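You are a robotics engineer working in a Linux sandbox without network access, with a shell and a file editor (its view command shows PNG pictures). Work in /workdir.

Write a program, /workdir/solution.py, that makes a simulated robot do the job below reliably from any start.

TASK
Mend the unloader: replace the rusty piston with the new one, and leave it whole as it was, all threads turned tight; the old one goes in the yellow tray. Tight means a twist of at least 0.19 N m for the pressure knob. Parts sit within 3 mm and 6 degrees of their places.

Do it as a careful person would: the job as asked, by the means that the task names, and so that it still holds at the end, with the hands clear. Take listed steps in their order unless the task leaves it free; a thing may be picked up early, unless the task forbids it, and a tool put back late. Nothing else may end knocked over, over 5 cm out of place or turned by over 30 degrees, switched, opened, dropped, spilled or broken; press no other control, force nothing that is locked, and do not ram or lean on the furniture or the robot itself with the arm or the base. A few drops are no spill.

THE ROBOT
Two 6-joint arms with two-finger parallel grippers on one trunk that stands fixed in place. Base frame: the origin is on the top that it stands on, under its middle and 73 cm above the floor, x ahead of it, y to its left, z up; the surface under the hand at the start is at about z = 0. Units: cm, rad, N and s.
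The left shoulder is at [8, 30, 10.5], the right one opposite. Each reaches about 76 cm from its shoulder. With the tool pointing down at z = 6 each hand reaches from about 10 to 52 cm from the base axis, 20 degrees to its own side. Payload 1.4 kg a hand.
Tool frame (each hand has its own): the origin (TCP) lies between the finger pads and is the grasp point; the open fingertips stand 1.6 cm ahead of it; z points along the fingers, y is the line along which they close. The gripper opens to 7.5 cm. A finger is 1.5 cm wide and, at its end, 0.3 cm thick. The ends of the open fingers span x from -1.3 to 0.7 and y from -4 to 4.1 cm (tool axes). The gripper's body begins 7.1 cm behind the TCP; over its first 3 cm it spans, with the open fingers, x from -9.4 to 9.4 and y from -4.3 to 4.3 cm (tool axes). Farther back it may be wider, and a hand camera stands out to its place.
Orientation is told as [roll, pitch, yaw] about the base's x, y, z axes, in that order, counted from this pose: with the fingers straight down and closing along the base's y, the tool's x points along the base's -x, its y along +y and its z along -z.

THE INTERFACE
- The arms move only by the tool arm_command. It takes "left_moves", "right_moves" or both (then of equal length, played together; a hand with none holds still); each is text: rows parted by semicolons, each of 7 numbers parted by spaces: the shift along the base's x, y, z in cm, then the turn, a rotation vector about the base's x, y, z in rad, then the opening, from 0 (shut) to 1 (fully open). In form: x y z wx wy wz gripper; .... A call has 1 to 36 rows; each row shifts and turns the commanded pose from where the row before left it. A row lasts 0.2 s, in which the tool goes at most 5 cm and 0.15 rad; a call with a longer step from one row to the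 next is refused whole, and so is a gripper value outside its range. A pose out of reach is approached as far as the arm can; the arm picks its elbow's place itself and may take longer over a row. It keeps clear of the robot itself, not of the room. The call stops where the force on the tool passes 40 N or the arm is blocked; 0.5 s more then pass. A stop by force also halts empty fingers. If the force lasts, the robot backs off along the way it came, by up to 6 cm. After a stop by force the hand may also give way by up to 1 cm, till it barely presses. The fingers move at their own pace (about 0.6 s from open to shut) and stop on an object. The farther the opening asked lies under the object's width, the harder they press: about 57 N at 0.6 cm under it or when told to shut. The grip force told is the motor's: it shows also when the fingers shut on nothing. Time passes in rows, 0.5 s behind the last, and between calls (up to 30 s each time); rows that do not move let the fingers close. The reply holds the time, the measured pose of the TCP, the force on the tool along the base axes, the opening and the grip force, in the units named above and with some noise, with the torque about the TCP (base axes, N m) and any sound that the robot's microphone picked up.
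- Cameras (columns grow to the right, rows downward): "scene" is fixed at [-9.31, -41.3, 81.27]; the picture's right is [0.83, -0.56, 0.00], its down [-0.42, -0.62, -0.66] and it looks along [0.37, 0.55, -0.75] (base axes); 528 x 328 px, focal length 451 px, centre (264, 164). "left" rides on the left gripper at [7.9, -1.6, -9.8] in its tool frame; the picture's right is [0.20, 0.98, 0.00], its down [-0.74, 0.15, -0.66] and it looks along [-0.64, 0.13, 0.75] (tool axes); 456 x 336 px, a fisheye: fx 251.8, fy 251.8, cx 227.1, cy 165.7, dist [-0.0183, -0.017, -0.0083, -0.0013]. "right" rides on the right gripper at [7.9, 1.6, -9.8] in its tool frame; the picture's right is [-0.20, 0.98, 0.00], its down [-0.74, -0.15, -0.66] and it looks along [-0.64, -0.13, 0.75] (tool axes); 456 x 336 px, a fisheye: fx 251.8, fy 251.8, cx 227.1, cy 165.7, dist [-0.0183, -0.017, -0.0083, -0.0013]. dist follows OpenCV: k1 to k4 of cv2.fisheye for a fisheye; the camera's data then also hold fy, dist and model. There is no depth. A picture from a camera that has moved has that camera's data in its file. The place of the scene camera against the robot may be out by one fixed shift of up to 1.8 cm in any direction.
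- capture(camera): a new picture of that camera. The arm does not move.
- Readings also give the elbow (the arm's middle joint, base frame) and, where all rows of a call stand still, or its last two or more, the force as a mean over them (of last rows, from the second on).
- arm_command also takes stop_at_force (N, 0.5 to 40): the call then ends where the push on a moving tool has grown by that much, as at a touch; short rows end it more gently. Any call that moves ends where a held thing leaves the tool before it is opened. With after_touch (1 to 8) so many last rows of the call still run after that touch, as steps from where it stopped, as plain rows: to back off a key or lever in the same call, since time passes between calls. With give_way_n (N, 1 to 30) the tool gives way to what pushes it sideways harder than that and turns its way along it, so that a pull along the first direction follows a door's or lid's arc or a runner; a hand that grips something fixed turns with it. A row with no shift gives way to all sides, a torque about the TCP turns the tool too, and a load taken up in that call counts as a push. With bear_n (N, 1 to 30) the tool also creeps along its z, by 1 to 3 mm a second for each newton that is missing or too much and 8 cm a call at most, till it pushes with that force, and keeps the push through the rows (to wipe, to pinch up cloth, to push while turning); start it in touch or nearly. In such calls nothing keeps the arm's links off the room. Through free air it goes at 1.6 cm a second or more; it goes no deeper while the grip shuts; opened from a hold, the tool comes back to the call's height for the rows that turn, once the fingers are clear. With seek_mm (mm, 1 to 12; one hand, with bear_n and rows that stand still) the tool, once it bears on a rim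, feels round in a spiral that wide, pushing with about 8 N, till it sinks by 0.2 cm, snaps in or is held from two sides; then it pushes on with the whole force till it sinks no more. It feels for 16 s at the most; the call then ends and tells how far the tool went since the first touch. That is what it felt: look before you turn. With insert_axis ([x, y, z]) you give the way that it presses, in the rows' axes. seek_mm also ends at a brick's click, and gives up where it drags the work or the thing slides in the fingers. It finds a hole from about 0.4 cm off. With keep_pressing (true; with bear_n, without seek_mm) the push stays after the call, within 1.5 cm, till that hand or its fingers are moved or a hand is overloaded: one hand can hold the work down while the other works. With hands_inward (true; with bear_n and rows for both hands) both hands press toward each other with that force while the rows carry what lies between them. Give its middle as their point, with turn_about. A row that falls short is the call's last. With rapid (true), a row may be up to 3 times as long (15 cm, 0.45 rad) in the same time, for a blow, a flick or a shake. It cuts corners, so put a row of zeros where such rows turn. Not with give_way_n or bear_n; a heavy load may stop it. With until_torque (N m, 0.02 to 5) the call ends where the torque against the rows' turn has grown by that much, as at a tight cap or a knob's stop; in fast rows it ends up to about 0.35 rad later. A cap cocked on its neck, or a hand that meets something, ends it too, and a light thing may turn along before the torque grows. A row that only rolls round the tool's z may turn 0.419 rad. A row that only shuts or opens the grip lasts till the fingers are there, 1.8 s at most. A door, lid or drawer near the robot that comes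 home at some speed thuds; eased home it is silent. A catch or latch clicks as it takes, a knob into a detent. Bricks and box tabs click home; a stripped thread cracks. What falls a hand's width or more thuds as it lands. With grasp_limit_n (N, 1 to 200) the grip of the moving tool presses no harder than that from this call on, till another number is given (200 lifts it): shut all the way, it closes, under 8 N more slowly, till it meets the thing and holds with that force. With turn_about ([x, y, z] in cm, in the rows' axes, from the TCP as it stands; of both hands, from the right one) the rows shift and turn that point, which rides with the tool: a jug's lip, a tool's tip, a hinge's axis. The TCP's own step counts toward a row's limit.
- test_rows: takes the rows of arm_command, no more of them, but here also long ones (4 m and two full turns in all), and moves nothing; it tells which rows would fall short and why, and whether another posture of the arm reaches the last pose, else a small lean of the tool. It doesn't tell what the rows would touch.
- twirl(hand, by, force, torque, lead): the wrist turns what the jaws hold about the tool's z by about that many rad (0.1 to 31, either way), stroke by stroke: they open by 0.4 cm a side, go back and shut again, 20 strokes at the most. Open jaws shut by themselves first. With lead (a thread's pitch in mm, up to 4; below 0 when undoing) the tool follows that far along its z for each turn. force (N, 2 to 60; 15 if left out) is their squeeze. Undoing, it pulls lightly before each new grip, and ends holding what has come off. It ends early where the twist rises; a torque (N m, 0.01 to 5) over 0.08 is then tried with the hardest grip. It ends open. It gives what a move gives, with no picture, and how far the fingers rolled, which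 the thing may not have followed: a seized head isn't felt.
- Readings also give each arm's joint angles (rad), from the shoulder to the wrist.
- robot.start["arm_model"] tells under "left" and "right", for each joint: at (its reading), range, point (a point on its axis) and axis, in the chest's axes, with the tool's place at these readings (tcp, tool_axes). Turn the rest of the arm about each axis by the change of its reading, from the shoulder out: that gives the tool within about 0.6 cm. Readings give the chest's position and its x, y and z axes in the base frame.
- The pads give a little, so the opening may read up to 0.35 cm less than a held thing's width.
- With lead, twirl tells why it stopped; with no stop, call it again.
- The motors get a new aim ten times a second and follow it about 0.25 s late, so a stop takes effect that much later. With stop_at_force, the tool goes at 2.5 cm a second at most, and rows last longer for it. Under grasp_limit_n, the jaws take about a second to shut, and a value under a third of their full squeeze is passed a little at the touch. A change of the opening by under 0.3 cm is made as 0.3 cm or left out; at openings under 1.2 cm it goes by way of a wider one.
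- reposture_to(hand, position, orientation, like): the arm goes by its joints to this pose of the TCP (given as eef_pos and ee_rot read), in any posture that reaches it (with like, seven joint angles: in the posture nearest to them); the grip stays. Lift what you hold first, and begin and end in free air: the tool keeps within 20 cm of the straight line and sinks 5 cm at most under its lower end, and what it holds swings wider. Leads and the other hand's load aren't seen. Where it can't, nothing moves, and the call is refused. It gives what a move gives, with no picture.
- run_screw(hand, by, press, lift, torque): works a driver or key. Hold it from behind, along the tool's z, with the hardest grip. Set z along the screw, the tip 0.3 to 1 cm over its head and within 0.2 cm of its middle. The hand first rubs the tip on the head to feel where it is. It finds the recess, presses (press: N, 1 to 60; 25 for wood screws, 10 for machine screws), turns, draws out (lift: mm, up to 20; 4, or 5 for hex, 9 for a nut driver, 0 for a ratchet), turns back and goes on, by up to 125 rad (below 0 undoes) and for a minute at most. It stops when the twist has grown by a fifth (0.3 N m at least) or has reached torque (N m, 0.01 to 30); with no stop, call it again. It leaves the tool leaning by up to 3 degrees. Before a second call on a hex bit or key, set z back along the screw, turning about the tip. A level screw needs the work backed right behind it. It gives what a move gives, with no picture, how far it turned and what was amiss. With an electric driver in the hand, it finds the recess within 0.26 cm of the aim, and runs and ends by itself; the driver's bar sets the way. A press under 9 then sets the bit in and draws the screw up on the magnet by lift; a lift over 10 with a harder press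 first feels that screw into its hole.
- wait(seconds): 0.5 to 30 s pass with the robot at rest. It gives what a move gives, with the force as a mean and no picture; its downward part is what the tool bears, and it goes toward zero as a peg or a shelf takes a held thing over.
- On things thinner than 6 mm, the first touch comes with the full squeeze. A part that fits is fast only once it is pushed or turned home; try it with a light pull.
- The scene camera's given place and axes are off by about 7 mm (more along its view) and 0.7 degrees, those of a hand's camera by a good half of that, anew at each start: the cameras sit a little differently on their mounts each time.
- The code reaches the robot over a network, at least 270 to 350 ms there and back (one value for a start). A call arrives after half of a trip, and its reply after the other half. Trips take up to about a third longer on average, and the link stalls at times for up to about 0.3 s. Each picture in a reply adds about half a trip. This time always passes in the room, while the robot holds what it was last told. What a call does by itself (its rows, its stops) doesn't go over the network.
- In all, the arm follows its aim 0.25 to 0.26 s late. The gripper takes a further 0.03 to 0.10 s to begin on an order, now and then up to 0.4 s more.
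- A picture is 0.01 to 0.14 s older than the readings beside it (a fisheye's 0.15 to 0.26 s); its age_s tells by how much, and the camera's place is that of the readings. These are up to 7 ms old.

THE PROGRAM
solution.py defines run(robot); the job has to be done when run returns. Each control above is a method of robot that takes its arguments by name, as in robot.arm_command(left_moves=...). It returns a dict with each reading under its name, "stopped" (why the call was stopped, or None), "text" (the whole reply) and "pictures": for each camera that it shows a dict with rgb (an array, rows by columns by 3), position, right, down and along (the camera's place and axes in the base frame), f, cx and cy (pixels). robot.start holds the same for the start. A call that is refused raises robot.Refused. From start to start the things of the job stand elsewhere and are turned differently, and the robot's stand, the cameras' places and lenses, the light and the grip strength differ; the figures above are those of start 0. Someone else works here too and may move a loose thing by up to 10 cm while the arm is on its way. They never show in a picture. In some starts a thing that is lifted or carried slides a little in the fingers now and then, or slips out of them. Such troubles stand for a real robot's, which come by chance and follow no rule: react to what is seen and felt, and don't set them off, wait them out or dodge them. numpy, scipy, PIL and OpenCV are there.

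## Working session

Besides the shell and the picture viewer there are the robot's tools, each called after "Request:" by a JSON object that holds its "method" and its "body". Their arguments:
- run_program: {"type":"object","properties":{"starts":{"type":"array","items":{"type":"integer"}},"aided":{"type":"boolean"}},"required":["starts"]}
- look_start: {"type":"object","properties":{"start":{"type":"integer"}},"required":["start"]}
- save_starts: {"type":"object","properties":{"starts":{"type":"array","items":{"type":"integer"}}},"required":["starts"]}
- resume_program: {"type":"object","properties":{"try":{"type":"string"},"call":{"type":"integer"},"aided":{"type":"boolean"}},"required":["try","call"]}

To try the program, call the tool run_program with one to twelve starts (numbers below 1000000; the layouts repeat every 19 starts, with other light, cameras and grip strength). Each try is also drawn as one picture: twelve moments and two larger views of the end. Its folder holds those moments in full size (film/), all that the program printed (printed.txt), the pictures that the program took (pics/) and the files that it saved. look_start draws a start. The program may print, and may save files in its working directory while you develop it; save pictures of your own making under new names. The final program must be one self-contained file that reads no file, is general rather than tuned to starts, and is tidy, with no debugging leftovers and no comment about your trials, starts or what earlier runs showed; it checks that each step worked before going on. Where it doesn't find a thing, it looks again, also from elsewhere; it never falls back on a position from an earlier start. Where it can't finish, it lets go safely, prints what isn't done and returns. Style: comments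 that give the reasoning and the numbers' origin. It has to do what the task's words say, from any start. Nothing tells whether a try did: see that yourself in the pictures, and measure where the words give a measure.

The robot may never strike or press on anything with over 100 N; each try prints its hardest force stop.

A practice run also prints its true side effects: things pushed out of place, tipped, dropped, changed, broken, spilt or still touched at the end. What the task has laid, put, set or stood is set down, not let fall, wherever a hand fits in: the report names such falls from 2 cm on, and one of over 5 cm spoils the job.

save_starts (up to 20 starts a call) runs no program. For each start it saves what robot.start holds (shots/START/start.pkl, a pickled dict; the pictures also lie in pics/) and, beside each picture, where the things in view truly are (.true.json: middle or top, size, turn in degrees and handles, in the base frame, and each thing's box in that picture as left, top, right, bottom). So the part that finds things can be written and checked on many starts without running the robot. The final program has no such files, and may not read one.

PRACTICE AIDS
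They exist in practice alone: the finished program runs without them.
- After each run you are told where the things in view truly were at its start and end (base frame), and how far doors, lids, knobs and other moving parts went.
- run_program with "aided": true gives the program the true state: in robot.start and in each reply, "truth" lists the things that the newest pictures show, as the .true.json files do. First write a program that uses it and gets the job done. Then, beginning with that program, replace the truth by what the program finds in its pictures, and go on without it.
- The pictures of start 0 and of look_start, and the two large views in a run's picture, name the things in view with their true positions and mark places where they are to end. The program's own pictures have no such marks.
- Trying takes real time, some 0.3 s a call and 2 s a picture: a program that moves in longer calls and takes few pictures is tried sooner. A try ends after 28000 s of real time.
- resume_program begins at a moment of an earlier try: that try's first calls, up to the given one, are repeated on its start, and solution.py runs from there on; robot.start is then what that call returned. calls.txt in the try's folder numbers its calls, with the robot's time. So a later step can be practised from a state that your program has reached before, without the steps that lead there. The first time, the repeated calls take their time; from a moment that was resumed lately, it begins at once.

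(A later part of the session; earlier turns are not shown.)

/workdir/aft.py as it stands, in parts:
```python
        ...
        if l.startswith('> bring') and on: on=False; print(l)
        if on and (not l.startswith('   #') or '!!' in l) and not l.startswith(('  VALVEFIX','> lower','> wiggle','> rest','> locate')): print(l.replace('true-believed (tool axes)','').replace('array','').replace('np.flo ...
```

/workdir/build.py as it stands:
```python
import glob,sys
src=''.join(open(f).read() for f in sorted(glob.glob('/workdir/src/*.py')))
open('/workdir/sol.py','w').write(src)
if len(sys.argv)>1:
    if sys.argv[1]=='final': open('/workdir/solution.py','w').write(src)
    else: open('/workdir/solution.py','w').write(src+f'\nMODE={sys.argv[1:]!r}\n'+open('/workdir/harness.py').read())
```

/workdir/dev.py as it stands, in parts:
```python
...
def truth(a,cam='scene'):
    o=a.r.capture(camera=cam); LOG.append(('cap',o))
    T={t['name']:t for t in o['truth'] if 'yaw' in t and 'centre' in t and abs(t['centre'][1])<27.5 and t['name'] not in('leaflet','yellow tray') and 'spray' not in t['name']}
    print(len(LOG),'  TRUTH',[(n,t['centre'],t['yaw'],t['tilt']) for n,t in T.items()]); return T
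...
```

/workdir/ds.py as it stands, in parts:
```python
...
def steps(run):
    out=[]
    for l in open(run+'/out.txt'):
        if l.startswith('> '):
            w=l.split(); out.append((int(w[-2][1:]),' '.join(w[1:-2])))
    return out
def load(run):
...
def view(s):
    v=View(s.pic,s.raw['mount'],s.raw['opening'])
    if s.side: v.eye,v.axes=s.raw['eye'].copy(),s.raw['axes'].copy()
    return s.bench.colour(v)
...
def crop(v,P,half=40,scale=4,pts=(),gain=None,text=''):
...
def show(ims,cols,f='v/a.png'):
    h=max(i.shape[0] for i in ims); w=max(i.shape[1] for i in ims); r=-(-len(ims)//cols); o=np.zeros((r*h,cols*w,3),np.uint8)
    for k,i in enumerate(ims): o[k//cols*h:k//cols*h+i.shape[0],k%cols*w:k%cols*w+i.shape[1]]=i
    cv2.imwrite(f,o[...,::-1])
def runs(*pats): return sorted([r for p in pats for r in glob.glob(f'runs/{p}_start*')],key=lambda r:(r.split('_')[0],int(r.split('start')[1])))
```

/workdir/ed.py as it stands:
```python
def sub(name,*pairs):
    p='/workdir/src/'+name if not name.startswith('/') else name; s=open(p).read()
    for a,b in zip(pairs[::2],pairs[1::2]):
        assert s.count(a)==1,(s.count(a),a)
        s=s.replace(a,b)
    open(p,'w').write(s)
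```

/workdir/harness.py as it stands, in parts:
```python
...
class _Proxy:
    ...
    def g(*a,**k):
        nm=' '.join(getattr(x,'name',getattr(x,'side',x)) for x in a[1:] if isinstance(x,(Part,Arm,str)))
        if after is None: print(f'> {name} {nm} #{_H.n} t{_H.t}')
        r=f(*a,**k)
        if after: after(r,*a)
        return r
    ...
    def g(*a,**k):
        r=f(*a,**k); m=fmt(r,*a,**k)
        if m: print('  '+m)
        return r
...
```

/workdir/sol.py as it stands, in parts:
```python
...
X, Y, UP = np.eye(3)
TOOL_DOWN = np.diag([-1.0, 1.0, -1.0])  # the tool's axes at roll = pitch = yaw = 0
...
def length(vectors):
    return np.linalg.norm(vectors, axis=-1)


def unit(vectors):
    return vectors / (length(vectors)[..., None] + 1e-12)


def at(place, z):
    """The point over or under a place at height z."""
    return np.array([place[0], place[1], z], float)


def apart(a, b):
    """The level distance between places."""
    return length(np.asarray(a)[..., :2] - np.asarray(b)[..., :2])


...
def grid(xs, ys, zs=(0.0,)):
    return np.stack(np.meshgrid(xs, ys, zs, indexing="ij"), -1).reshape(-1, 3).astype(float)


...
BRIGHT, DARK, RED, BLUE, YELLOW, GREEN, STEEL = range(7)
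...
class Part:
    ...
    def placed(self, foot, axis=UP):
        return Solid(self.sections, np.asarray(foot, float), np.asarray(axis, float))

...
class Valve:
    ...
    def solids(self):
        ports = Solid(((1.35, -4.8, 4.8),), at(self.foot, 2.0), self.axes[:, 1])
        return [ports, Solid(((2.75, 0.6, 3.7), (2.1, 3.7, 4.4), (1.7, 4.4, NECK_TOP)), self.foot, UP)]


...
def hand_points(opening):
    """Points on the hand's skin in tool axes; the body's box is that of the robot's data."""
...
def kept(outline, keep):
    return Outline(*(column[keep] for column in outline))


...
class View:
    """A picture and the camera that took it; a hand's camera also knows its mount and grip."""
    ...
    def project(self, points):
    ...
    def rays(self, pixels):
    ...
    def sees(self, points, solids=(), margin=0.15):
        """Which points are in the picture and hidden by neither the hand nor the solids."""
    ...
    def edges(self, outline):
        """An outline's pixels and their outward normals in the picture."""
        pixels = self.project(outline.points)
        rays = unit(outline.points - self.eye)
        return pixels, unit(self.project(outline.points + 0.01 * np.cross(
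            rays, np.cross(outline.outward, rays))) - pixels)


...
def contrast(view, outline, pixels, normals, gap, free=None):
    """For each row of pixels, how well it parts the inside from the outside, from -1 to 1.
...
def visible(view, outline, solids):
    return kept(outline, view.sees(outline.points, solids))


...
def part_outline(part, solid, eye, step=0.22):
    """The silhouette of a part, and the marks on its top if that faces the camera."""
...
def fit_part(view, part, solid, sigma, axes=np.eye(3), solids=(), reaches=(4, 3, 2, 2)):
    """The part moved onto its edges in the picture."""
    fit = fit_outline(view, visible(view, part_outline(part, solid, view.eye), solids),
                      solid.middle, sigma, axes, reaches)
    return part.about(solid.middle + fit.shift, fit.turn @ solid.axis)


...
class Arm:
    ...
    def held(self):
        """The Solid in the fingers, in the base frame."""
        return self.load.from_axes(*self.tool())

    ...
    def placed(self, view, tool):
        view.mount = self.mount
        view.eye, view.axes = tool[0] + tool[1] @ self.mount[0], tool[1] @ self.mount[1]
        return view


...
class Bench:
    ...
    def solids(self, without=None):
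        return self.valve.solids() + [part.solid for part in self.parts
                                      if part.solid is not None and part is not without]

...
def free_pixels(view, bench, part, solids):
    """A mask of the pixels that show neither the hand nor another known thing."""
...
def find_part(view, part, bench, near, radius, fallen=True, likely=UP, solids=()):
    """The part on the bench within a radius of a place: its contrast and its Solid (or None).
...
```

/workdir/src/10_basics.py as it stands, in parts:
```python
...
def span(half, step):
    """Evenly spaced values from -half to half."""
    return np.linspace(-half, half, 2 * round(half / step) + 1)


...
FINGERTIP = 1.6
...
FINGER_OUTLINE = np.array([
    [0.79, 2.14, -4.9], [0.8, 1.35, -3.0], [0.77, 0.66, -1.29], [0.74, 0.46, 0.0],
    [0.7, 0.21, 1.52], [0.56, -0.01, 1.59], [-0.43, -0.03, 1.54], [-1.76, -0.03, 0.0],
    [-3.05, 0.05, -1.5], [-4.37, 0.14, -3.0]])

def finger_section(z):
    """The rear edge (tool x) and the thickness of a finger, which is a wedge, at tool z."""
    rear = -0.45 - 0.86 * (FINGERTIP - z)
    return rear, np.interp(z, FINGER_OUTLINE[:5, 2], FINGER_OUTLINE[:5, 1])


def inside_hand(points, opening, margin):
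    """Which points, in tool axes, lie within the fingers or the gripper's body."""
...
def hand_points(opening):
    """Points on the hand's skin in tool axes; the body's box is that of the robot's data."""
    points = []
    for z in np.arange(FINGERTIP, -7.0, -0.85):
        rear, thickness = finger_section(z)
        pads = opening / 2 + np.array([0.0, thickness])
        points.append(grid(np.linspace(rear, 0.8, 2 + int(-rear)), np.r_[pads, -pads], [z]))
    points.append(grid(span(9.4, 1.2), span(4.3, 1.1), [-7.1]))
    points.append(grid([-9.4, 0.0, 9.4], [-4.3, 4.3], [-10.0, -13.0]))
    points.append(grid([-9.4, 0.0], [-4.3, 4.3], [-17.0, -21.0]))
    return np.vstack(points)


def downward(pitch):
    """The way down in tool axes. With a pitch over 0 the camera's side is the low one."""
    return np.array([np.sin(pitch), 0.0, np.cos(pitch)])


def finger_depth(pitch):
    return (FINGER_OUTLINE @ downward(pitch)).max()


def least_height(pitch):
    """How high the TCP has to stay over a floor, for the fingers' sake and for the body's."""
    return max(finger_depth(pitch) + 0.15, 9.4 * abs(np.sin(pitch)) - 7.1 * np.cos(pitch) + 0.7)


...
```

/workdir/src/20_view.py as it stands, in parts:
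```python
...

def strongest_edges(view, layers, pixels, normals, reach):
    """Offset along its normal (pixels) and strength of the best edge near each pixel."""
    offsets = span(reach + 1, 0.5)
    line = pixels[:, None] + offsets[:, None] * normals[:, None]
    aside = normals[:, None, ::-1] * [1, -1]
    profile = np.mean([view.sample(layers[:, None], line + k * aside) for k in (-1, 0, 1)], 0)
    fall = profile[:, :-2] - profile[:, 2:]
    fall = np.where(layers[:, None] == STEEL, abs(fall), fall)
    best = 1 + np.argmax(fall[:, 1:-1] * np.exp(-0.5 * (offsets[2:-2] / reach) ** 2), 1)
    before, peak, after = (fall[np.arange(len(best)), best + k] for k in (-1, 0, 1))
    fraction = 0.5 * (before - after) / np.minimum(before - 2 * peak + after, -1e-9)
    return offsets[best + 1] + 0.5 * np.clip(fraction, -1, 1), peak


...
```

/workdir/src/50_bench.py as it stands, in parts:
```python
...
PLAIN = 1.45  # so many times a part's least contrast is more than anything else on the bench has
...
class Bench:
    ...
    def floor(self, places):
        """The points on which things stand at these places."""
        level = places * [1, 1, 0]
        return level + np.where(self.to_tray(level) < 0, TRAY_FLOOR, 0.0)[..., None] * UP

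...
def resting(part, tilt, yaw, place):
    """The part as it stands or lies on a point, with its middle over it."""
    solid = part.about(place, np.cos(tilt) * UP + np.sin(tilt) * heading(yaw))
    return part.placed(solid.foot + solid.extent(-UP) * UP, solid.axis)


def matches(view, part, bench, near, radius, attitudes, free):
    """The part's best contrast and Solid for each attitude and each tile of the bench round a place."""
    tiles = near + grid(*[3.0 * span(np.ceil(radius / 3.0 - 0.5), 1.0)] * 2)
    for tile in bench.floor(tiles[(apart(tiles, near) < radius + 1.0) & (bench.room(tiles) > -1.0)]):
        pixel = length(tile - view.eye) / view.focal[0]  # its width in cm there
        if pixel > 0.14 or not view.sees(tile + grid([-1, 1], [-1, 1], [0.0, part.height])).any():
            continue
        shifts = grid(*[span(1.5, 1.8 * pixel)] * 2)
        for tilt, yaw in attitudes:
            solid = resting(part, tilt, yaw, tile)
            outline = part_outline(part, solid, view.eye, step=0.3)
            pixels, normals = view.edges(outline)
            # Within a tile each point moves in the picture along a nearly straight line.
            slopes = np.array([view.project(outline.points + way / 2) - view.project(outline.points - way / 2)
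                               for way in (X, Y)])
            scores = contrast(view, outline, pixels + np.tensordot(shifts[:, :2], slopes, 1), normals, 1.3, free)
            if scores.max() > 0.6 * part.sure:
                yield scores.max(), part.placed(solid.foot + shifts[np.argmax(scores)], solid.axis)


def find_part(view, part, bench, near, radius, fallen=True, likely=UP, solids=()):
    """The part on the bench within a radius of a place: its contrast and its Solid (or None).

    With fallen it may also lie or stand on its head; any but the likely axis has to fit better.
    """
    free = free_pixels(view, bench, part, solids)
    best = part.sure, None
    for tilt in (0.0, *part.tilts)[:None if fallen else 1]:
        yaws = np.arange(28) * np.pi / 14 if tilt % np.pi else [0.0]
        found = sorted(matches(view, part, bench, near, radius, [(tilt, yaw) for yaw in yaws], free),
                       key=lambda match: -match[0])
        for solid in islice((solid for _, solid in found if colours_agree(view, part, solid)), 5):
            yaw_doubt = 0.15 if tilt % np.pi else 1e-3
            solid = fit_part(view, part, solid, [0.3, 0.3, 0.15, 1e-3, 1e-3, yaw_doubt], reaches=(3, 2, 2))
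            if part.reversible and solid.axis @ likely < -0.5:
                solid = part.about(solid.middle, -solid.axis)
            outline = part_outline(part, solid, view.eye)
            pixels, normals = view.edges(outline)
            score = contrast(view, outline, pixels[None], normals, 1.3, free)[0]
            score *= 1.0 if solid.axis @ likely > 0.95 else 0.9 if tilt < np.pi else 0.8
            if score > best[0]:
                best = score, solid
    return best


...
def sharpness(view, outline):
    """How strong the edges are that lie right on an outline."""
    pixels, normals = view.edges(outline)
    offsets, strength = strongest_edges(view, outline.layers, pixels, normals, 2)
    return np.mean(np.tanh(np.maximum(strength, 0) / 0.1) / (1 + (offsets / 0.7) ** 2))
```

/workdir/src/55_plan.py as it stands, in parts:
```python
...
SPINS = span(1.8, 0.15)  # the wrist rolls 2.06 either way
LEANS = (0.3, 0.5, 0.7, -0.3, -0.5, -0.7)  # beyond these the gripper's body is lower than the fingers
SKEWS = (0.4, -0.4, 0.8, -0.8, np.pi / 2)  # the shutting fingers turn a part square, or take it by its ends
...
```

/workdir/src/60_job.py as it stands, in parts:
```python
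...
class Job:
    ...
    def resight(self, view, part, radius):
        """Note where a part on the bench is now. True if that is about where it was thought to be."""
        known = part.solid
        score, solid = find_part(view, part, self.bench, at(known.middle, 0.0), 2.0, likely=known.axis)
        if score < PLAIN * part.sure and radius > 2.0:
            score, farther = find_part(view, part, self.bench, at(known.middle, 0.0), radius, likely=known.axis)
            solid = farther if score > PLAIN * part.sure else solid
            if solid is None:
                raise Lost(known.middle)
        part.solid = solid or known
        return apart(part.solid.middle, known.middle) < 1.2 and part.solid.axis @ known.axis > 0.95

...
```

```bash
cd /workdir && python build.py dev && cat > t47.py <<'E'
from ds import *
ims=[]
for o,pic in pickle.load(open(sorted(glob.glob('runs/*/g.pkl'))[-1],'rb')):
    v=View(pic); p=np.array(o['right_eef_pos']); A=Rotation.from_euler('xyz',o['right_ee_rot']).as_matrix()@TOOL_DOWN
    print(unit(v.eye-p)@A,length(v.eye-p))
    for pts in ([],[p+hand_points(7.5)@A.T,p+grid([-9.4],[-5.9,-3.75,3.75,5.9],[-4.9])@A.T]):
        ims.append(crop(v,p+A@[-4.4,0,-5],100,2,pts,gain=2.2))
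show(ims[::2]+ims[1::2],len(ims)//2)
E
python t47.py
```

```text
[-0.34  0.3  -0.89] 56.10916324451827
```

View /workdir/v/a.png

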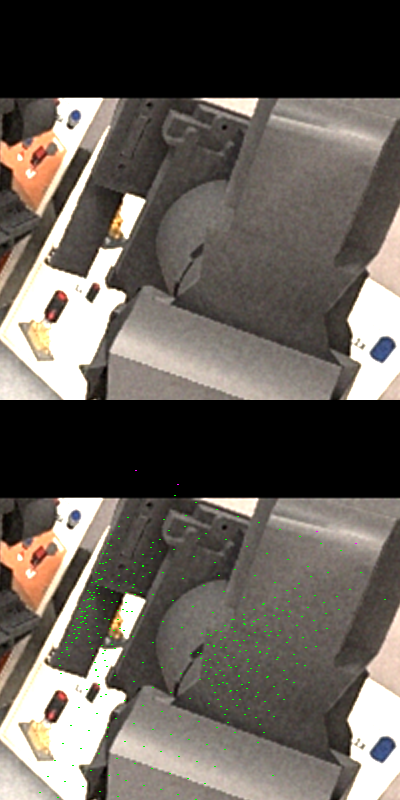

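```bash
cd /workdir && cat > solution.py <<'E'
import pickle,numpy as np
def run(robot):
    out=[]
    try: robot.reposture_to(hand='left',position=[26,9,26],orientation=[0,-1.1,-0.9])
    except robot.Refused as e: print('L',e)
    for pos,ori in (([37,-3,17],[0.0,-1.0,0.67]),([36,-4,14],[0.0,-0.5,0.67]),([36,-4,14],[0.0,-0.5,1.3])):
        try: o=robot.reposture_to(hand='right',position=pos,orientation=ori)
        except robot.Refused as e: print(e); continue
        robot.wait(seconds=0.5)
        out.append((o,robot.capture(camera='left')['pictures']['left']))
    pickle.dump(out,open('g.pkl','wb'))
E
```

```text
(no output)
```

Request:
{"method": "run_program", "body": {"starts": [0], "aided": true}}

```text
start 0: the program ran to its end; ended at 11 s after 10 calls; force stops 0; side effects: none; picture: runs/034_start0/film.png
truly, at the start (base frame, cm): new piston middle [38.5, 5.2, 2.2], turned -63.0 degrees; pressure knob middle [29.5, 2.0, 7.4], turned -90.0 degrees; scrap top [16.3, -1.6, 0.4], turned 167.0 degrees; green spray tip middle [37.3, 31.5, 2.1], turned -90.0 degrees; red spray tip middle [32.9, 31.5, 2.1], turned -90.0 degrees; nozzle cone middle [30.5, -28.0, 3.4], turned -90.0 degrees; rotor middle [33.5, -36.0, 1.9], turned -90.0 degrees; black spray tip middle [28.5, 31.5, 2.1], turned -90.0 degrees; white spray tip middle [24.1, 31.5, 2.1], turned -90.0 degrees; gauze filter middle [24.5, -36.0, 1.3], turned -90.0 degrees; yellow spray tip middle [19.7, 31.5, 2.1], turned -90.0 degrees; nozzle inlet body middle [30.5, -47.0, 2.2], turned -90.0 degrees; control panel middle [32.0, 51.5, 2.3], turned -90.0 degrees; leaflet middle [57.9, -47.0, 13.3], turned -90.0 degrees; hour meter middle [18.5, 39.0, 1.3], turned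 -102.0 degrees; leaflet middle [57.9, 51.5, 13.3], turned -90.0 degrees
truly, at the end (base frame, cm): new piston middle [38.5, 5.2, 2.2], turned -63.0 degrees; pressure knob middle [29.5, 2.0, 7.4], turned -90.0 degrees; scrap top [16.3, -1.6, 0.4], turned 167.0 degrees; leaflet middle [55.7, 5.2, 13.3], turned -90.0 degrees; yellow tray middle [16.3, -1.6, 1.1], turned 167.0 degrees; nozzle cone middle [30.5, -28.0, 3.4], turned -90.0 degrees; white spray tip middle [24.1, 31.5, 2.1], turned -90.0 degrees; black spray tip middle [28.5, 31.5, 2.1], turned -90.0 degrees; yellow spray tip middle [19.7, 31.5, 2.1], turned -90.0 degrees; green spray tip middle [37.3, 31.5, 2.1], turned -90.0 degrees; gauze filter middle [24.5, -36.0, 1.3], turned -90.0 degrees; hour meter middle [18.5, 39.0, 1.3], turned -102.0 degrees; nozzle inlet body middle [30.5, -47.0, 2.2], turned -90.0 degrees
```

```bash
cd /workdir && python build.py dev && sed -i 's/,100,2,pts/,110,2,pts/' t47.py && python t47.py
```

```text
[-0.13  0.97 -0.19] 29.191877294891466
[-0.12  0.95 -0.3 ] 30.151235463907607
[-0.61  0.79 -0.03] 30.064778395990217
```

View /workdir/v/a.png

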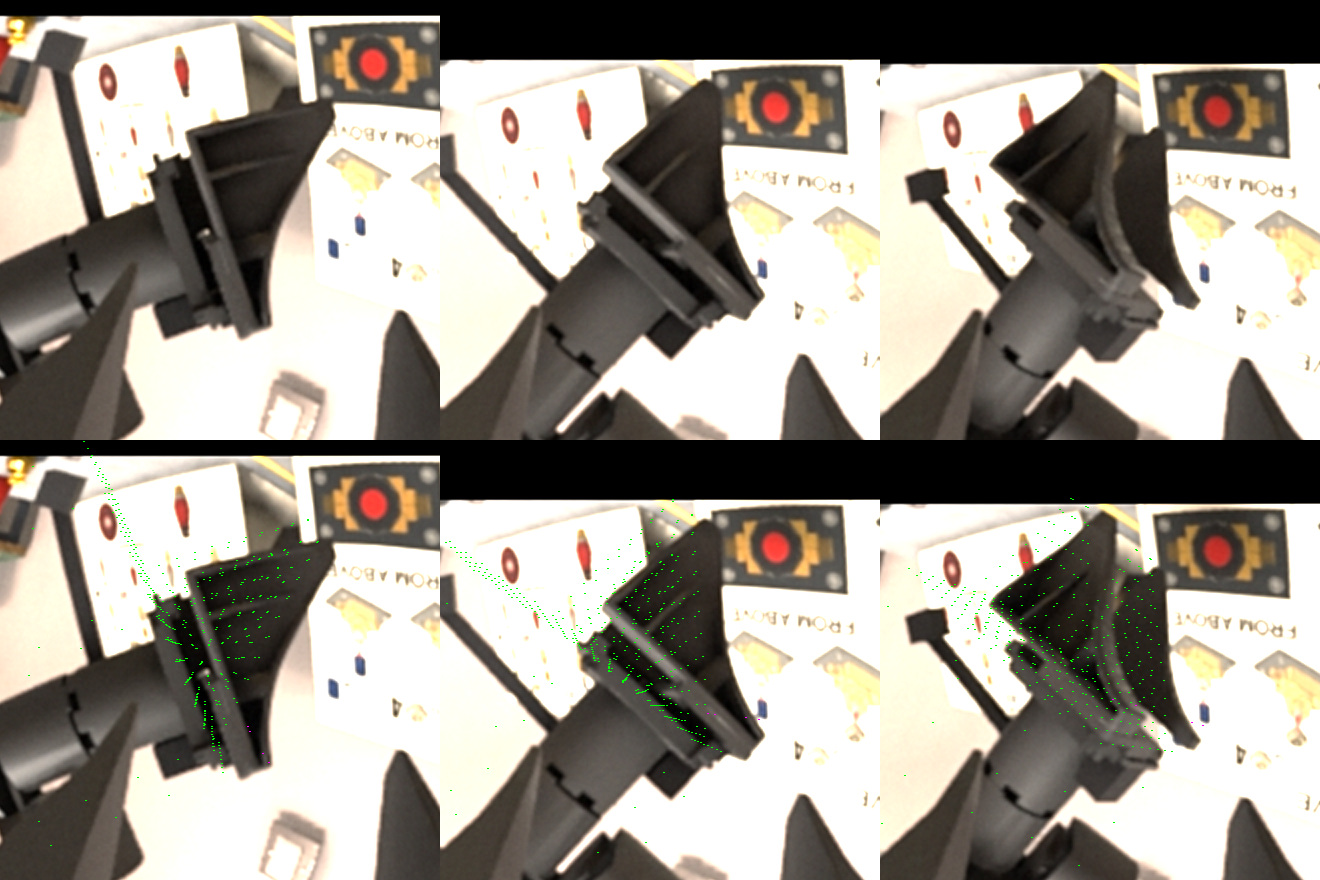

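```bash
cd /workdir && cat > t48.py <<'E'
from ds import *
G=pickle.load(open(sorted(glob.glob('runs/*/g.pkl'))[-1],'rb'))
pts=[dict(tip=(333,103,3.9),corner=(187,131,5.9),r0=(334,118,3.9),r1=(300,168,4.2),r2=(278,218,4.5),r3=(268,268,5),heel=(271,323,5.5),heelb=(240,338,5.5),cam1=(84,38,1.6),cam2=(79,69,1.6),cam3=(45,29,1.6),box=(168,339,2),box2=(158,303,2),wr1=(60,232,0),wr2=(135,307,0)),
 dict(tip=(712-440,80,3.9),corner=(603-440,166,5.9),r1=(721-440,150,4.2),r2=(724-440,215,4.5),r3=(740-440,260,5),heel=(765-440,295,5.5),heelb=(745-440,320,5.5))]
for (o,pic),P in zip(G,pts):
    v=View(pic); p=np.array(o['right_eef_pos']); A=Rotation.from_euler('xyz',o['right_ee_rot']).as_matrix()@TOOL_DOWN
    u=np.round(v.project(p+A@[-4.4,0,-5])); Q={}
    for k,(x,y,Yp) in P.items():
        r=v.rays(np.array([(x-.5)/2+u[0]-110,(y-.5)/2+u[1]-110]))@A; e=(v.eye-p)@A; q=e+r*(Yp-e[1])/r[1]; Q[k]=q[0]+1j*q[2]
    a,b=.65+1.57j,.79-4.9j; f=(a-b)/(Q['tip']-Q['corner']); print('scale',abs(f),np.degrees(np.angle(f)))
    print({k:(round((z:=b+(q-Q['corner'])*f).real,1),round(z.imag,1)) for k,q in Q.items()})
E
python t48.py | sed 's/np.float64//g'
```

```text
scale 0.8790460344782225 -5.0945042283527595
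{'tip': ((0.6), (1.6)), 'corner': ((0.8), (-4.9)), 'r0': ((-0.0), (1.4)), 'r1': ((-1.8), (-0.8)), 'r2': ((-3.6), (-2.4)), 'r3': ((-5.5), (-3.4)), 'heel': ((-7.6), (-4.0)), 'heelb': ((-7.8), (-5.4)), 'cam1': ((7.9), (-8.2)), 'cam2': ((6.3), (-8.8)), 'cam3': ((9.3), (-10.0)), 'box': ((-7.6), (-8.7)), 'box2': ((-5.8), (-8.5)), 'wr1': ((-1.0), (-12.4)), 'wr2': ((-5.9), (-10.0))}
scale 0.8489942817880128 -4.827119360674915
{'tip': ((0.7), (1.6)), 'corner': ((0.8), (-4.9)), 'r1': ((-1.9), (-0.7)), 'r2': ((-4.0), (-2.7)), 'r3': ((-5.7), (-3.6)), 'heel': ((-7.4), (-3.9)), 'heelb': ((-7.5), (-5.3))}
```

```bash
cd /workdir && python - <<'E'
from ds import *
import glob
for r in runs('028','029','030','031','032'):
    try: D=pickle.load(open(r+'/log.pkl','rb'))['log']
    except: continue
    st=steps(r); last=-9
    for n,(name,kw,o) in enumerate(D):
        if name!='arm_command': continue
        k='left' if 'left_moves' in kw else 'right'
        F=np.array(o[k+'_force']); T=np.array(o[k+'_wrist_torque'])
        step=[x for m,x in st if m<n][-1]
        if length(F)>11 and n>last+3:
            last=n; rr=np.cross(F,T)/(F@F)*100; R=Rotation.from_euler('xyz',o[k+'_ee_rot']).as_matrix()@TOOL_DOWN
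            print(r[5:],n,step[:28],'F',F,'tcp',o[k+'_eef_pos'],'pitch',o[k+'_ee_rot'][1],'tool r',(rr@R).round(1))
E
```

```text
031_start21 319 take_from_bench new piston F [-5.3 -2.7  9.7] tcp [26.26, 20.16, 1.68] pitch -0.679 tool r [-0.  -1.9 -0.3]
031_start21 323 take_from_bench new piston F [-8.8 -4.2 20.4] tcp [26.27, 20.16, 1.59] pitch -0.681 tool r [ 0.3 -0.9 -0.2]
031_start21 327 take_from_bench new piston F [-9.3 -5.5 20.3] tcp [26.29, 20.19, 1.61] pitch -0.67 tool r [ 0.5 -0.8 -0.2]
031_start21 336 park left new piston F [ 1.7  3.9 22.2] tcp [26.75, 22.15, 6.16] pitch 0.838 tool r [ -7.1  -1.  -11.7]
031_start21 378 take_from_bench new piston F [-3.9 -5.6 11.3] tcp [26.8, 20.13, 1.67] pitch -0.679 tool r [-0.5  2.2 -0.1]
031_start21 382 take_from_bench new piston F [-4.  -2.5 12.5] tcp [26.82, 20.16, 1.65] pitch -0.677 tool r [ 0.8  0.1 -0.3]
031_start21 392 park left new piston F [-0.8  1.7 21.7] tcp [26.22, 22.08, 6.74] pitch 0.869 tool r [ -8.2  -0.5 -11.3]
031_start22 266 take_from_bench spring F [-1.5 -1.8 12. ] tcp [24.57, 0.75, 2.42] pitch -0.012 tool r [-8.3  5.7 -1.5]
031_start22 270 take_from_bench spring F [-3.3  0.6 12. ] tcp [24.45, 0.79, 2.57] pitch 0.003 tool r [-8.2  5.6 -2.9]
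031_start22 274 take_from_bench spring F [ 0.1  0.  11.2] tcp [24.3, 0.82, 2.38] pitch -0.014 tool r [-7.2  6.1 -0. ]
031_start23 200 take_from_bench new piston F [ 2.5 -0.5 11.6] tcp [19.24, 10.8, 2.3] pitch 0.719 tool r [-9.6  3.3 -6.3]
031_start23 205 take_from_bench new piston F [ 2.9 -2.1 18.9] tcp [19.19, 10.85, 2.27] pitch 0.717 tool r [-8.4  3.8 -6.8]
031_start23 209 take_from_bench new piston F [ 5.4 -2.5 18.4] tcp [18.95, 10.88, 2.24] pitch 0.721 tool r [-8.7  4.2 -6.1]
031_start25 734 rest right F [ 3.6 -1.3 11.9] tcp [28.15, 9.09, 2.05] pitch 0.707 tool r [-8.7  4.6 -6.8]
031_start25 738 rest right F [ 4.6 -0.8 10. ] tcp [28.07, 9.09, 2.1] pitch 0.712 tool r [-8.9  4.3 -5.5]
031_start26 188 take_from_bench new piston F [-7.5 -1.6 11.8] tcp [19.82, 20.64, 1.46] pitch -0.656 tool r [-0.6 -1.9 -0.3]
031_start26 192 take_from_bench new piston F [-11.   -6.1  20.1] tcp [19.84, 20.69, 1.35] pitch -0.655 tool r [ 0.   1.6 -0. ]
032_start21 249 take_from_bench new piston F [-3.2  3.5 10.2] tcp [23.93, 11.07, 2.24] pitch 0.681 tool r [-10.5   2.7  -5.2]
032_start27 58 unscrew right F [-4.7 -7.3 -7.3] tcp [29.36, -2.22, 7.7] pitch 0.036 tool r [-1.5  6.3 -8.1]
```

```bash
cd /workdir && python - <<'E'
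from ed import sub
sub('10_basics.py','''

def finger_section(z):
    """The rear edge (tool x) and the thickness of a finger, which is a wedge, at tool z."""
    rear = -0.45 - 0.86 * (FINGERTIP - z)
    return rear, np.interp(z, FINGER_OUTLINE[:5, 2], FINGER_OUTLINE[:5, 1])
''','''HEEL_X, HEEL_Z = -9.4, -4.6  # where that rear edge ends, as the other hand's camera shows


def finger_section(z):
    """The rear edge (tool x) and the thickness of a finger, a wedge that flares to its heel, at tool z."""
    rear = np.interp(z, (HEEL_Z, -3.9, -3.0, FINGERTIP), (HEEL_X, -6.5, -4.4, -0.45))
    return rear, np.interp(z, FINGER_OUTLINE[:5, 2], FINGER_OUTLINE[:5, 1])
''','''    for z in np.arange(FINGERTIP, -7.0, -0.85):''','''    for z in (*np.linspace(FINGERTIP, HEEL_Z, 9), -5.8):''',
'''    points.append(grid([-9.4, 0.0, 9.4], [-4.3, 4.3], [-10.0, -13.0]))
    points.append(grid([-9.4, 0.0], [-4.3, 4.3], [-17.0, -21.0]))
''','''    points.append(grid([0.0, 9.4], span(4.3, 2.0), [-9.0, -11.0]))  # the camera
    points.append(grid([-9.4, 0.0], span(4.3, 2.0), np.arange(-9.0, -22.0, -2.0)))  # the wrist
''',
'''    """How high the TCP has to stay over a floor, for the fingers' sake and for the body's."""
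    return max(finger_depth(pitch) + 0.15, 9.4 * abs(np.sin(pitch)) - 7.1 * np.cos(pitch) + 0.7)
''','''    """How high the TCP has to stay over a floor, for the sake of the fingertips, the heels and the camera."""
    corners = np.array([[HEEL_X, 0.0, HEEL_Z], [9.4, 0.0, -7.1]])
    return max(finger_depth(pitch) + 0.15, (corners @ downward(pitch)).max() + 0.5)
''')
sub('55_plan.py','LEANS = (0.3, 0.5, 0.7, -0.3, -0.5, -0.7)  # beyond these the gripper\'s body is lower than the fingers','LEANS = (0.3, 0.5, 0.7, -0.3, -0.45, -0.57)  # beyond these the camera or the heels are lower than the fingertips')
E
python build.py; cat t40.py; python - <<'E'
from ds import *
print(len(hand_points(4)),[(p,round(least_height(p),2),round(finger_depth(p),2)) for p in (.7,.8,-.5,-.57,-.6,-.7,-.8,-.9)])
D=load('runs/032_start25')
import time
for s in D:
    if 196<=s.n<=248 and 'new piston' in s.truth and s.parts['new piston'].place=='bench':
        v=view(s); p=s.parts['new piston']; t=s.truth['new piston'][0]
        c=np.array([18.05,-18.6,0])
        t0=time.time(); a=find_part(v,p,s.bench,c,2.0,likely=-Y); t1=time.time(); b=find_part(v,p,s.bench,c,3.5,likely=-Y)
        print(s.n,round(a[0],2),a[1] and t-a[1].middle,round(b[0],2),b[1] and t-b[1].middle,round(t1-t0,1),round(time.time()-t1,1))
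E
```

```text
# coverage of grasp plans for fallen parts
from ds import *
import sys,pickle,time,collections
class R: pass
def arms_of(run):
    D=pickle.load(open(run+'/log.pkl','rb')); r=R(); r.start=D['log'][0][2]
    return [Arm(r,'left'),Arm(r,'right')]
Arm.permits=lambda s,p: True
def cases(n,seed=0):
    rng=np.random.default_rng(seed); out=[]
    B=[]
    for r in runs('021','023','029'):
        D=load(r); c=[s for s in D if s.step.startswith('take_from_bench') and 'new' in s.step]
        if c: B.append((r,c[0].raw,arms_of(r)))
    while len(out)<n:
        r,raw,arms=B[rng.integers(len(B))]
        parts={p.name:p for p in make_parts()}
        for nm,pl,so in raw['parts']: parts[nm].place=pl; parts[nm].solid=so and parts[nm].placed(*so)
        b=raw['bench']; bench=Bench(Valve(*b['valve']),list(parts.values())); bench.tray=Tray(*b['tray']); bench.leaflet=Edge(*b['leaflet'])
        part=parts[rng.choice(['knob','spring','guide','new piston'])]
        a=rng.uniform(); p=at(bench.valve.foot*a+part.solid.foot*(1-a),0)+np.r_[rng.normal(0,3,2),0]
        tilt=rng.choice([0,part.tilts[0],part.tilts[0],part.tilts[-1]]); so=resting(part,tilt,rng.uniform(0,6.28),bench.floor(p))
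        pts=np.vstack([so.skin(),so.middle[None]])
        if bench.clearance(pts,without=part)<.05 or bench.room(p[None])[0]<1: continue
        part.solid=so; out.append((bench,sorted(arms,key=lambda a:apart(a.base,bench.valve.foot)),part))
    return out
if __name__=='__main__':
    C=collections.defaultdict(collections.Counter); t=time.time()
    for bench,arms,part in cases(int(sys.argv[1])):
        g=plan_grasp(bench,arms,part,part.solid)
        k='none' if g is None else 'lean' if g.pitch else 'top'
        if g is None:
            others=[p for p in bench.parts if p is not part and p.solid is not None]
            o=min(others,key=lambda p:apart(p.solid.middle,part.solid.middle)); o.solid=None
            if plan_grasp(bench,arms,part,part.solid): k='blocker'
        C[part.name,round(np.degrees(part.solid.tilt))][k]+=1
    for k in sorted(C): print(k,dict(C[k]))
    print(time.time()-t)
475 [(0.7, np.float64(1.76), np.float64(1.61)), (0.8, np.float64(2.3), np.float64(1.56)), (-0.5, np.float64(1.71), np.float64(1.56)), (-0.57, np.float64(1.7), np.float64(1.53)), (-0.6, np.float64(2.01), np.float64(1.51)), (-0.7, np.float64(3.04), np.float64(1.45)), (-0.8, np.float64(4.04), np.float64(1.38)), (-0.9, np.float64(5.0), np.float64(1.56))]
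201 0.73 [0.24 2.89 0.07] 0.73 [0.24 2.89 0.07] 0.2 0.8
204 0.59 [-0.01  3.11  0.15] 0.62 [0.13 0.09 0.07] 0.2 0.9
207 0.55 [-0.05  3.03  0.09] 0.61 [-0.03 -0.04  0.1 ] 0.2 0.9
209 0.4 [0.05 2.89 0.22] 0.4 [0.05 2.89 0.22] 0.2 1.1
212 0.63 [-0.02  3.05  0.08] 0.68 [ 0.05 -0.04  0.1 ] 0.2 0.9
215 0.61 [-0.07  3.04  0.1 ] 0.66 [-0.04 -0.04  0.12] 0.2 0.9
218 0.25 None 0.31 [0.36 0.07 0.12] 0.2 0.9
220 0.26 [-0.45  3.08 -0.01] 0.3 [0.23 0.03 0.09] 0.2 0.9
223 0.25 None 0.25 None 0.2 1.0
227 0.25 None 0.25 None 0.1 0.9
232 0.68 [-0.04  2.94 -0.01] 0.79 [ 0.12 -0.13  0.15] 0.2 0.7
241 0.69 [0.12 2.9  0.03] 0.81 [ 0.05 -0.15  0.05] 0.2 0.7
244 0.6 [0.03 3.1  0.15] 0.66 [0.16 0.06 0.09] 0.2 0.8
246 0.61 [0.05 3.05 0.2 ] 0.68 [0.18 0.04 0.1 ] 0.2 1.1
248 0.57 [0.05 2.99 0.23] 0.65 [0.13 0.02 0.12] 0.2 1.2
```

```bash
cd /workdir && cat > t49.py <<'E'
from ds import *
import sol
R=[]
for r in runs('028','029','030','031','032'):
    try: D=load(r)
    except: continue
    for s in D:
        t=s.truth.get('new piston'); p=s.parts['new piston']
        if not s.side or t is None or p.place!='bench' or abs(t[1]-96)>3 or length(t[0]-s.raw['eye'])>30: continue
        v=view(s)
        if not v.sees(t[0][None],s.bench.solids(without=p))[0]: continue
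        free=free_pixels(v,s.bench,p,[held(s)] if s.load else [])
        sc,so=find_part(v,p,s.bench,at(t[0],0),2.0)
        if so is None or so.tilt<1 or apart(so.middle,t[0])>.7: R.append((r[5:],s.n,sc,None)); continue
        c=so.foot+.54*so.axis; f=p.placed(c+(so.foot-c)*[-1,-1,1],so.axis*[-1,-1,1])
        sc2,f=find_part(v,p,s.bench,at(f.middle,0),2.0,likely=UP)
        def st(so):
            o=part_outline(p,so,v.eye); o=kept(o,o.layers==STEEL); px,nm=v.edges(o); return contrast(v,o,px[None],nm,1.3,free)[0]
        R.append((r[5:],s.n,sc,st(so),sc2,st(f) if f and f.tilt>1 and apart(f.middle,so.middle)>2 else 0))
ok=np.array([x[2:] for x in R if x[3] is not None],float); print(len(R),len(ok))
print('true all/steel, flipped all/steel percentiles\n',np.percentile(ok,[0,10,50,90,100],axis=0))
print('ratio all',np.sort(ok[:,2]/ok[:,0])[-12:],'steel',np.sort(ok[:,3]/ok[:,1])[-12:])
print([(x[0],x[1],round(float(x[2]),2)) for x in R if x[3] is None])
E
time python t49.py
```

```text
126 106
true all/steel, flipped all/steel percentiles
 [[0.3  0.3  0.25 0.  ]
 [0.6  0.43 0.47 0.21]
 [0.68 0.57 0.55 0.28]
 [0.77 0.71 0.64 0.44]
 [0.83 0.88 0.74 0.6 ]]
ratio all [0.92 0.93 0.93 0.95 0.97 0.97 0.98 0.98 1.   1.   1.02 1.07] steel [0.72 0.72 0.72 0.73 0.73 0.76 0.79 0.81 0.83 0.87 0.9  0.96]
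[('029_start21', 182, 0.69), ('030_start21', 215, 0.42), ('030_start23', 185, 0.68), ('030_start23', 187, 0.41), ('030_start23', 196, 0.67), ('030_start23', 204, 0.7), ('030_start23', 207, 0.68), ('030_start23', 209, 0.6), ('030_start23', 217, 0.71), ('030_start23', 220, 0.7), ('030_start23', 222, 0.4), ('030_start23', 231, 0.68), ('030_start29', 189, 0.6), ('030_start29', 192, 0.34), ('031_start25', 196, 0.25), ('031_start25', 204, 0.56), ('031_start25', 207, 0.42), ('031_start25', 256, 0.25), ('032_start21', 202, 0.25), ('032_start25', 227, 0.25)]
real	0m51.110s
user	0m50.879s
sys	0m0.768s
```

```bash
cd /workdir && python - <<'E'
from ed import sub
sub('50_bench.py','''            outline = part_outline(part, solid, view.eye)
            pixels, normals = view.edges(outline)
            score = contrast(view, outline, pixels[None], normals, 1.3, free)[0]
            score *=''','''            outline = part_outline(part, solid, view.eye)
            score = contrast_in_place(view, outline, free)
            if part.band and tilt:  # the ring looks alike from both ends; only the steel tells where the stem lies
                score = (score + contrast_in_place(view, kept(outline, outline.layers == STEEL), free)) / 2
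            score *=''',
'''        pixels, normals = view.edges(outline)
        score = contrast(view, outline, pixels[None], normals, 1.3)[0] * (1 - 0.3 * length(shift))
''','''        score = contrast_in_place(view, outline) * (1 - 0.3 * length(shift))
''')
sub('20_view.py','''def strongest_edges(''','''def contrast_in_place(view, outline, free=None):
    pixels, normals = view.edges(outline)
    return contrast(view, outline, pixels[None], normals, 1.3, free)[0]


def strongest_edges(''')
sub('60_job.py','''        score, solid = find_part(view, part, self.bench, at(known.middle, 0.0), 2.0, likely=known.axis)
        if score < PLAIN * part.sure and radius > 2.0:''','''        doubt = 2.0 if known.tilt < 0.1 else 3.5  # a lying piston may have been taken head for tail
        score, solid = find_part(view, part, self.bench, at(known.middle, 0.0), doubt, likely=known.axis)
        if score < PLAIN * part.sure and radius > doubt:''')
E
python build.py; python - <<'E'
from ds import *
D=load('runs/032_start25')
for s in D:
    if 196<=s.n<=248 and 'new piston' in s.truth and s.parts['new piston'].place=='bench':
        v=view(s); p=s.parts['new piston']; t=s.truth['new piston'][0]
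        b=find_part(v,p,s.bench,np.array([18.05,-18.6,0]),3.5,likely=-Y)
        print(s.n,round(b[0],2),b[1] and t-b[1].middle)
# upside-down guide: which attitude is sharper?
import collections
rows=[]
for r in runs('030','031','032'):
    for s in load(r):
        t=s.truth.get('guide'); p=s.parts['guide']
        if not s.side or t is None or p.place!='bench' or p.solid is None or not s.step.endswith('guide') or 5<t[1]<175 or apart(t[0],p.solid.middle)>1: continue
        v=view(s); out=[]
        for tilt in (0,np.pi):
            so=resting(p,tilt,0,s.bench.floor(p.solid.middle)); so=fit_part(v,p,so,[.3,.3,.15,1e-3,1e-3,1e-3],reaches=(5,3,2,2))
            o=visible(v,part_outline(p,so,v.eye),()); out+=[sharpness(v,o),contrast_in_place(v,o)]
        rows.append((t[1],out[2]/out[0],out[3]/out[1],length(v.eye-t[0])))
rows=np.array(rows); up=rows[rows[:,0]<90]; print(len(up),np.percentile(up[:,1:],[0,10,50,90,99,100],axis=0)); print(rows[rows[:,0]>90])
E
time python t40.py 150
```

```text
201 0.56 [0.24 2.89 0.07]
204 0.52 [0.13 0.09 0.07]
207 0.48 [-0.03 -0.04  0.1 ]
209 0.35 [ 0.05 -0.2   0.24]
212 0.56 [ 0.05 -0.04  0.1 ]
215 0.54 [-0.04 -0.04  0.12]
218 0.36 [-0.12  0.03  0.05]
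220 0.36 [0.23 0.03 0.09]
223 0.25 None
227 0.25 None
232 0.76 [-0.16 -0.13  0.06]
241 0.67 [ 0.05 -0.15  0.05]
244 0.55 [0.16 0.06 0.09]
246 0.6 [0.18 0.04 0.1 ]
248 0.58 [0.13 0.02 0.12]
88 [[ 0.51  0.66 12.61]
 [ 0.55  0.82 13.75]
 [ 0.67  0.93 18.42]
 [ 0.8   1.   19.83]
 [ 0.98  1.04 20.27]
 [ 0.98  1.08 20.9 ]]
[[180.     0.81   1.08  18.5 ]
 [180.     0.98   0.99  14.52]
 [180.     1.03   1.17  13.03]]
('guide', 0) {'top': 13}
('guide', 53) {'none': 1, 'lean': 12, 'top': 10}
('guide', 180) {'top': 10, 'blocker': 1}
('knob', 0) {'top': 4}
('knob', 90) {'lean': 5, 'top': 9, 'none': 2, 'blocker': 1}
('knob', 180) {'lean': 7}
('new piston', 0) {'top': 12}
('new piston', 95) {'lean': 8, 'top': 22}
('spring', 0) {'top': 9}
('spring', 90) {'none': 1, 'top': 20, 'lean': 3}
15.29442024230957
real	0m15.734s
user	0m15.307s
sys	0m0.461s
```

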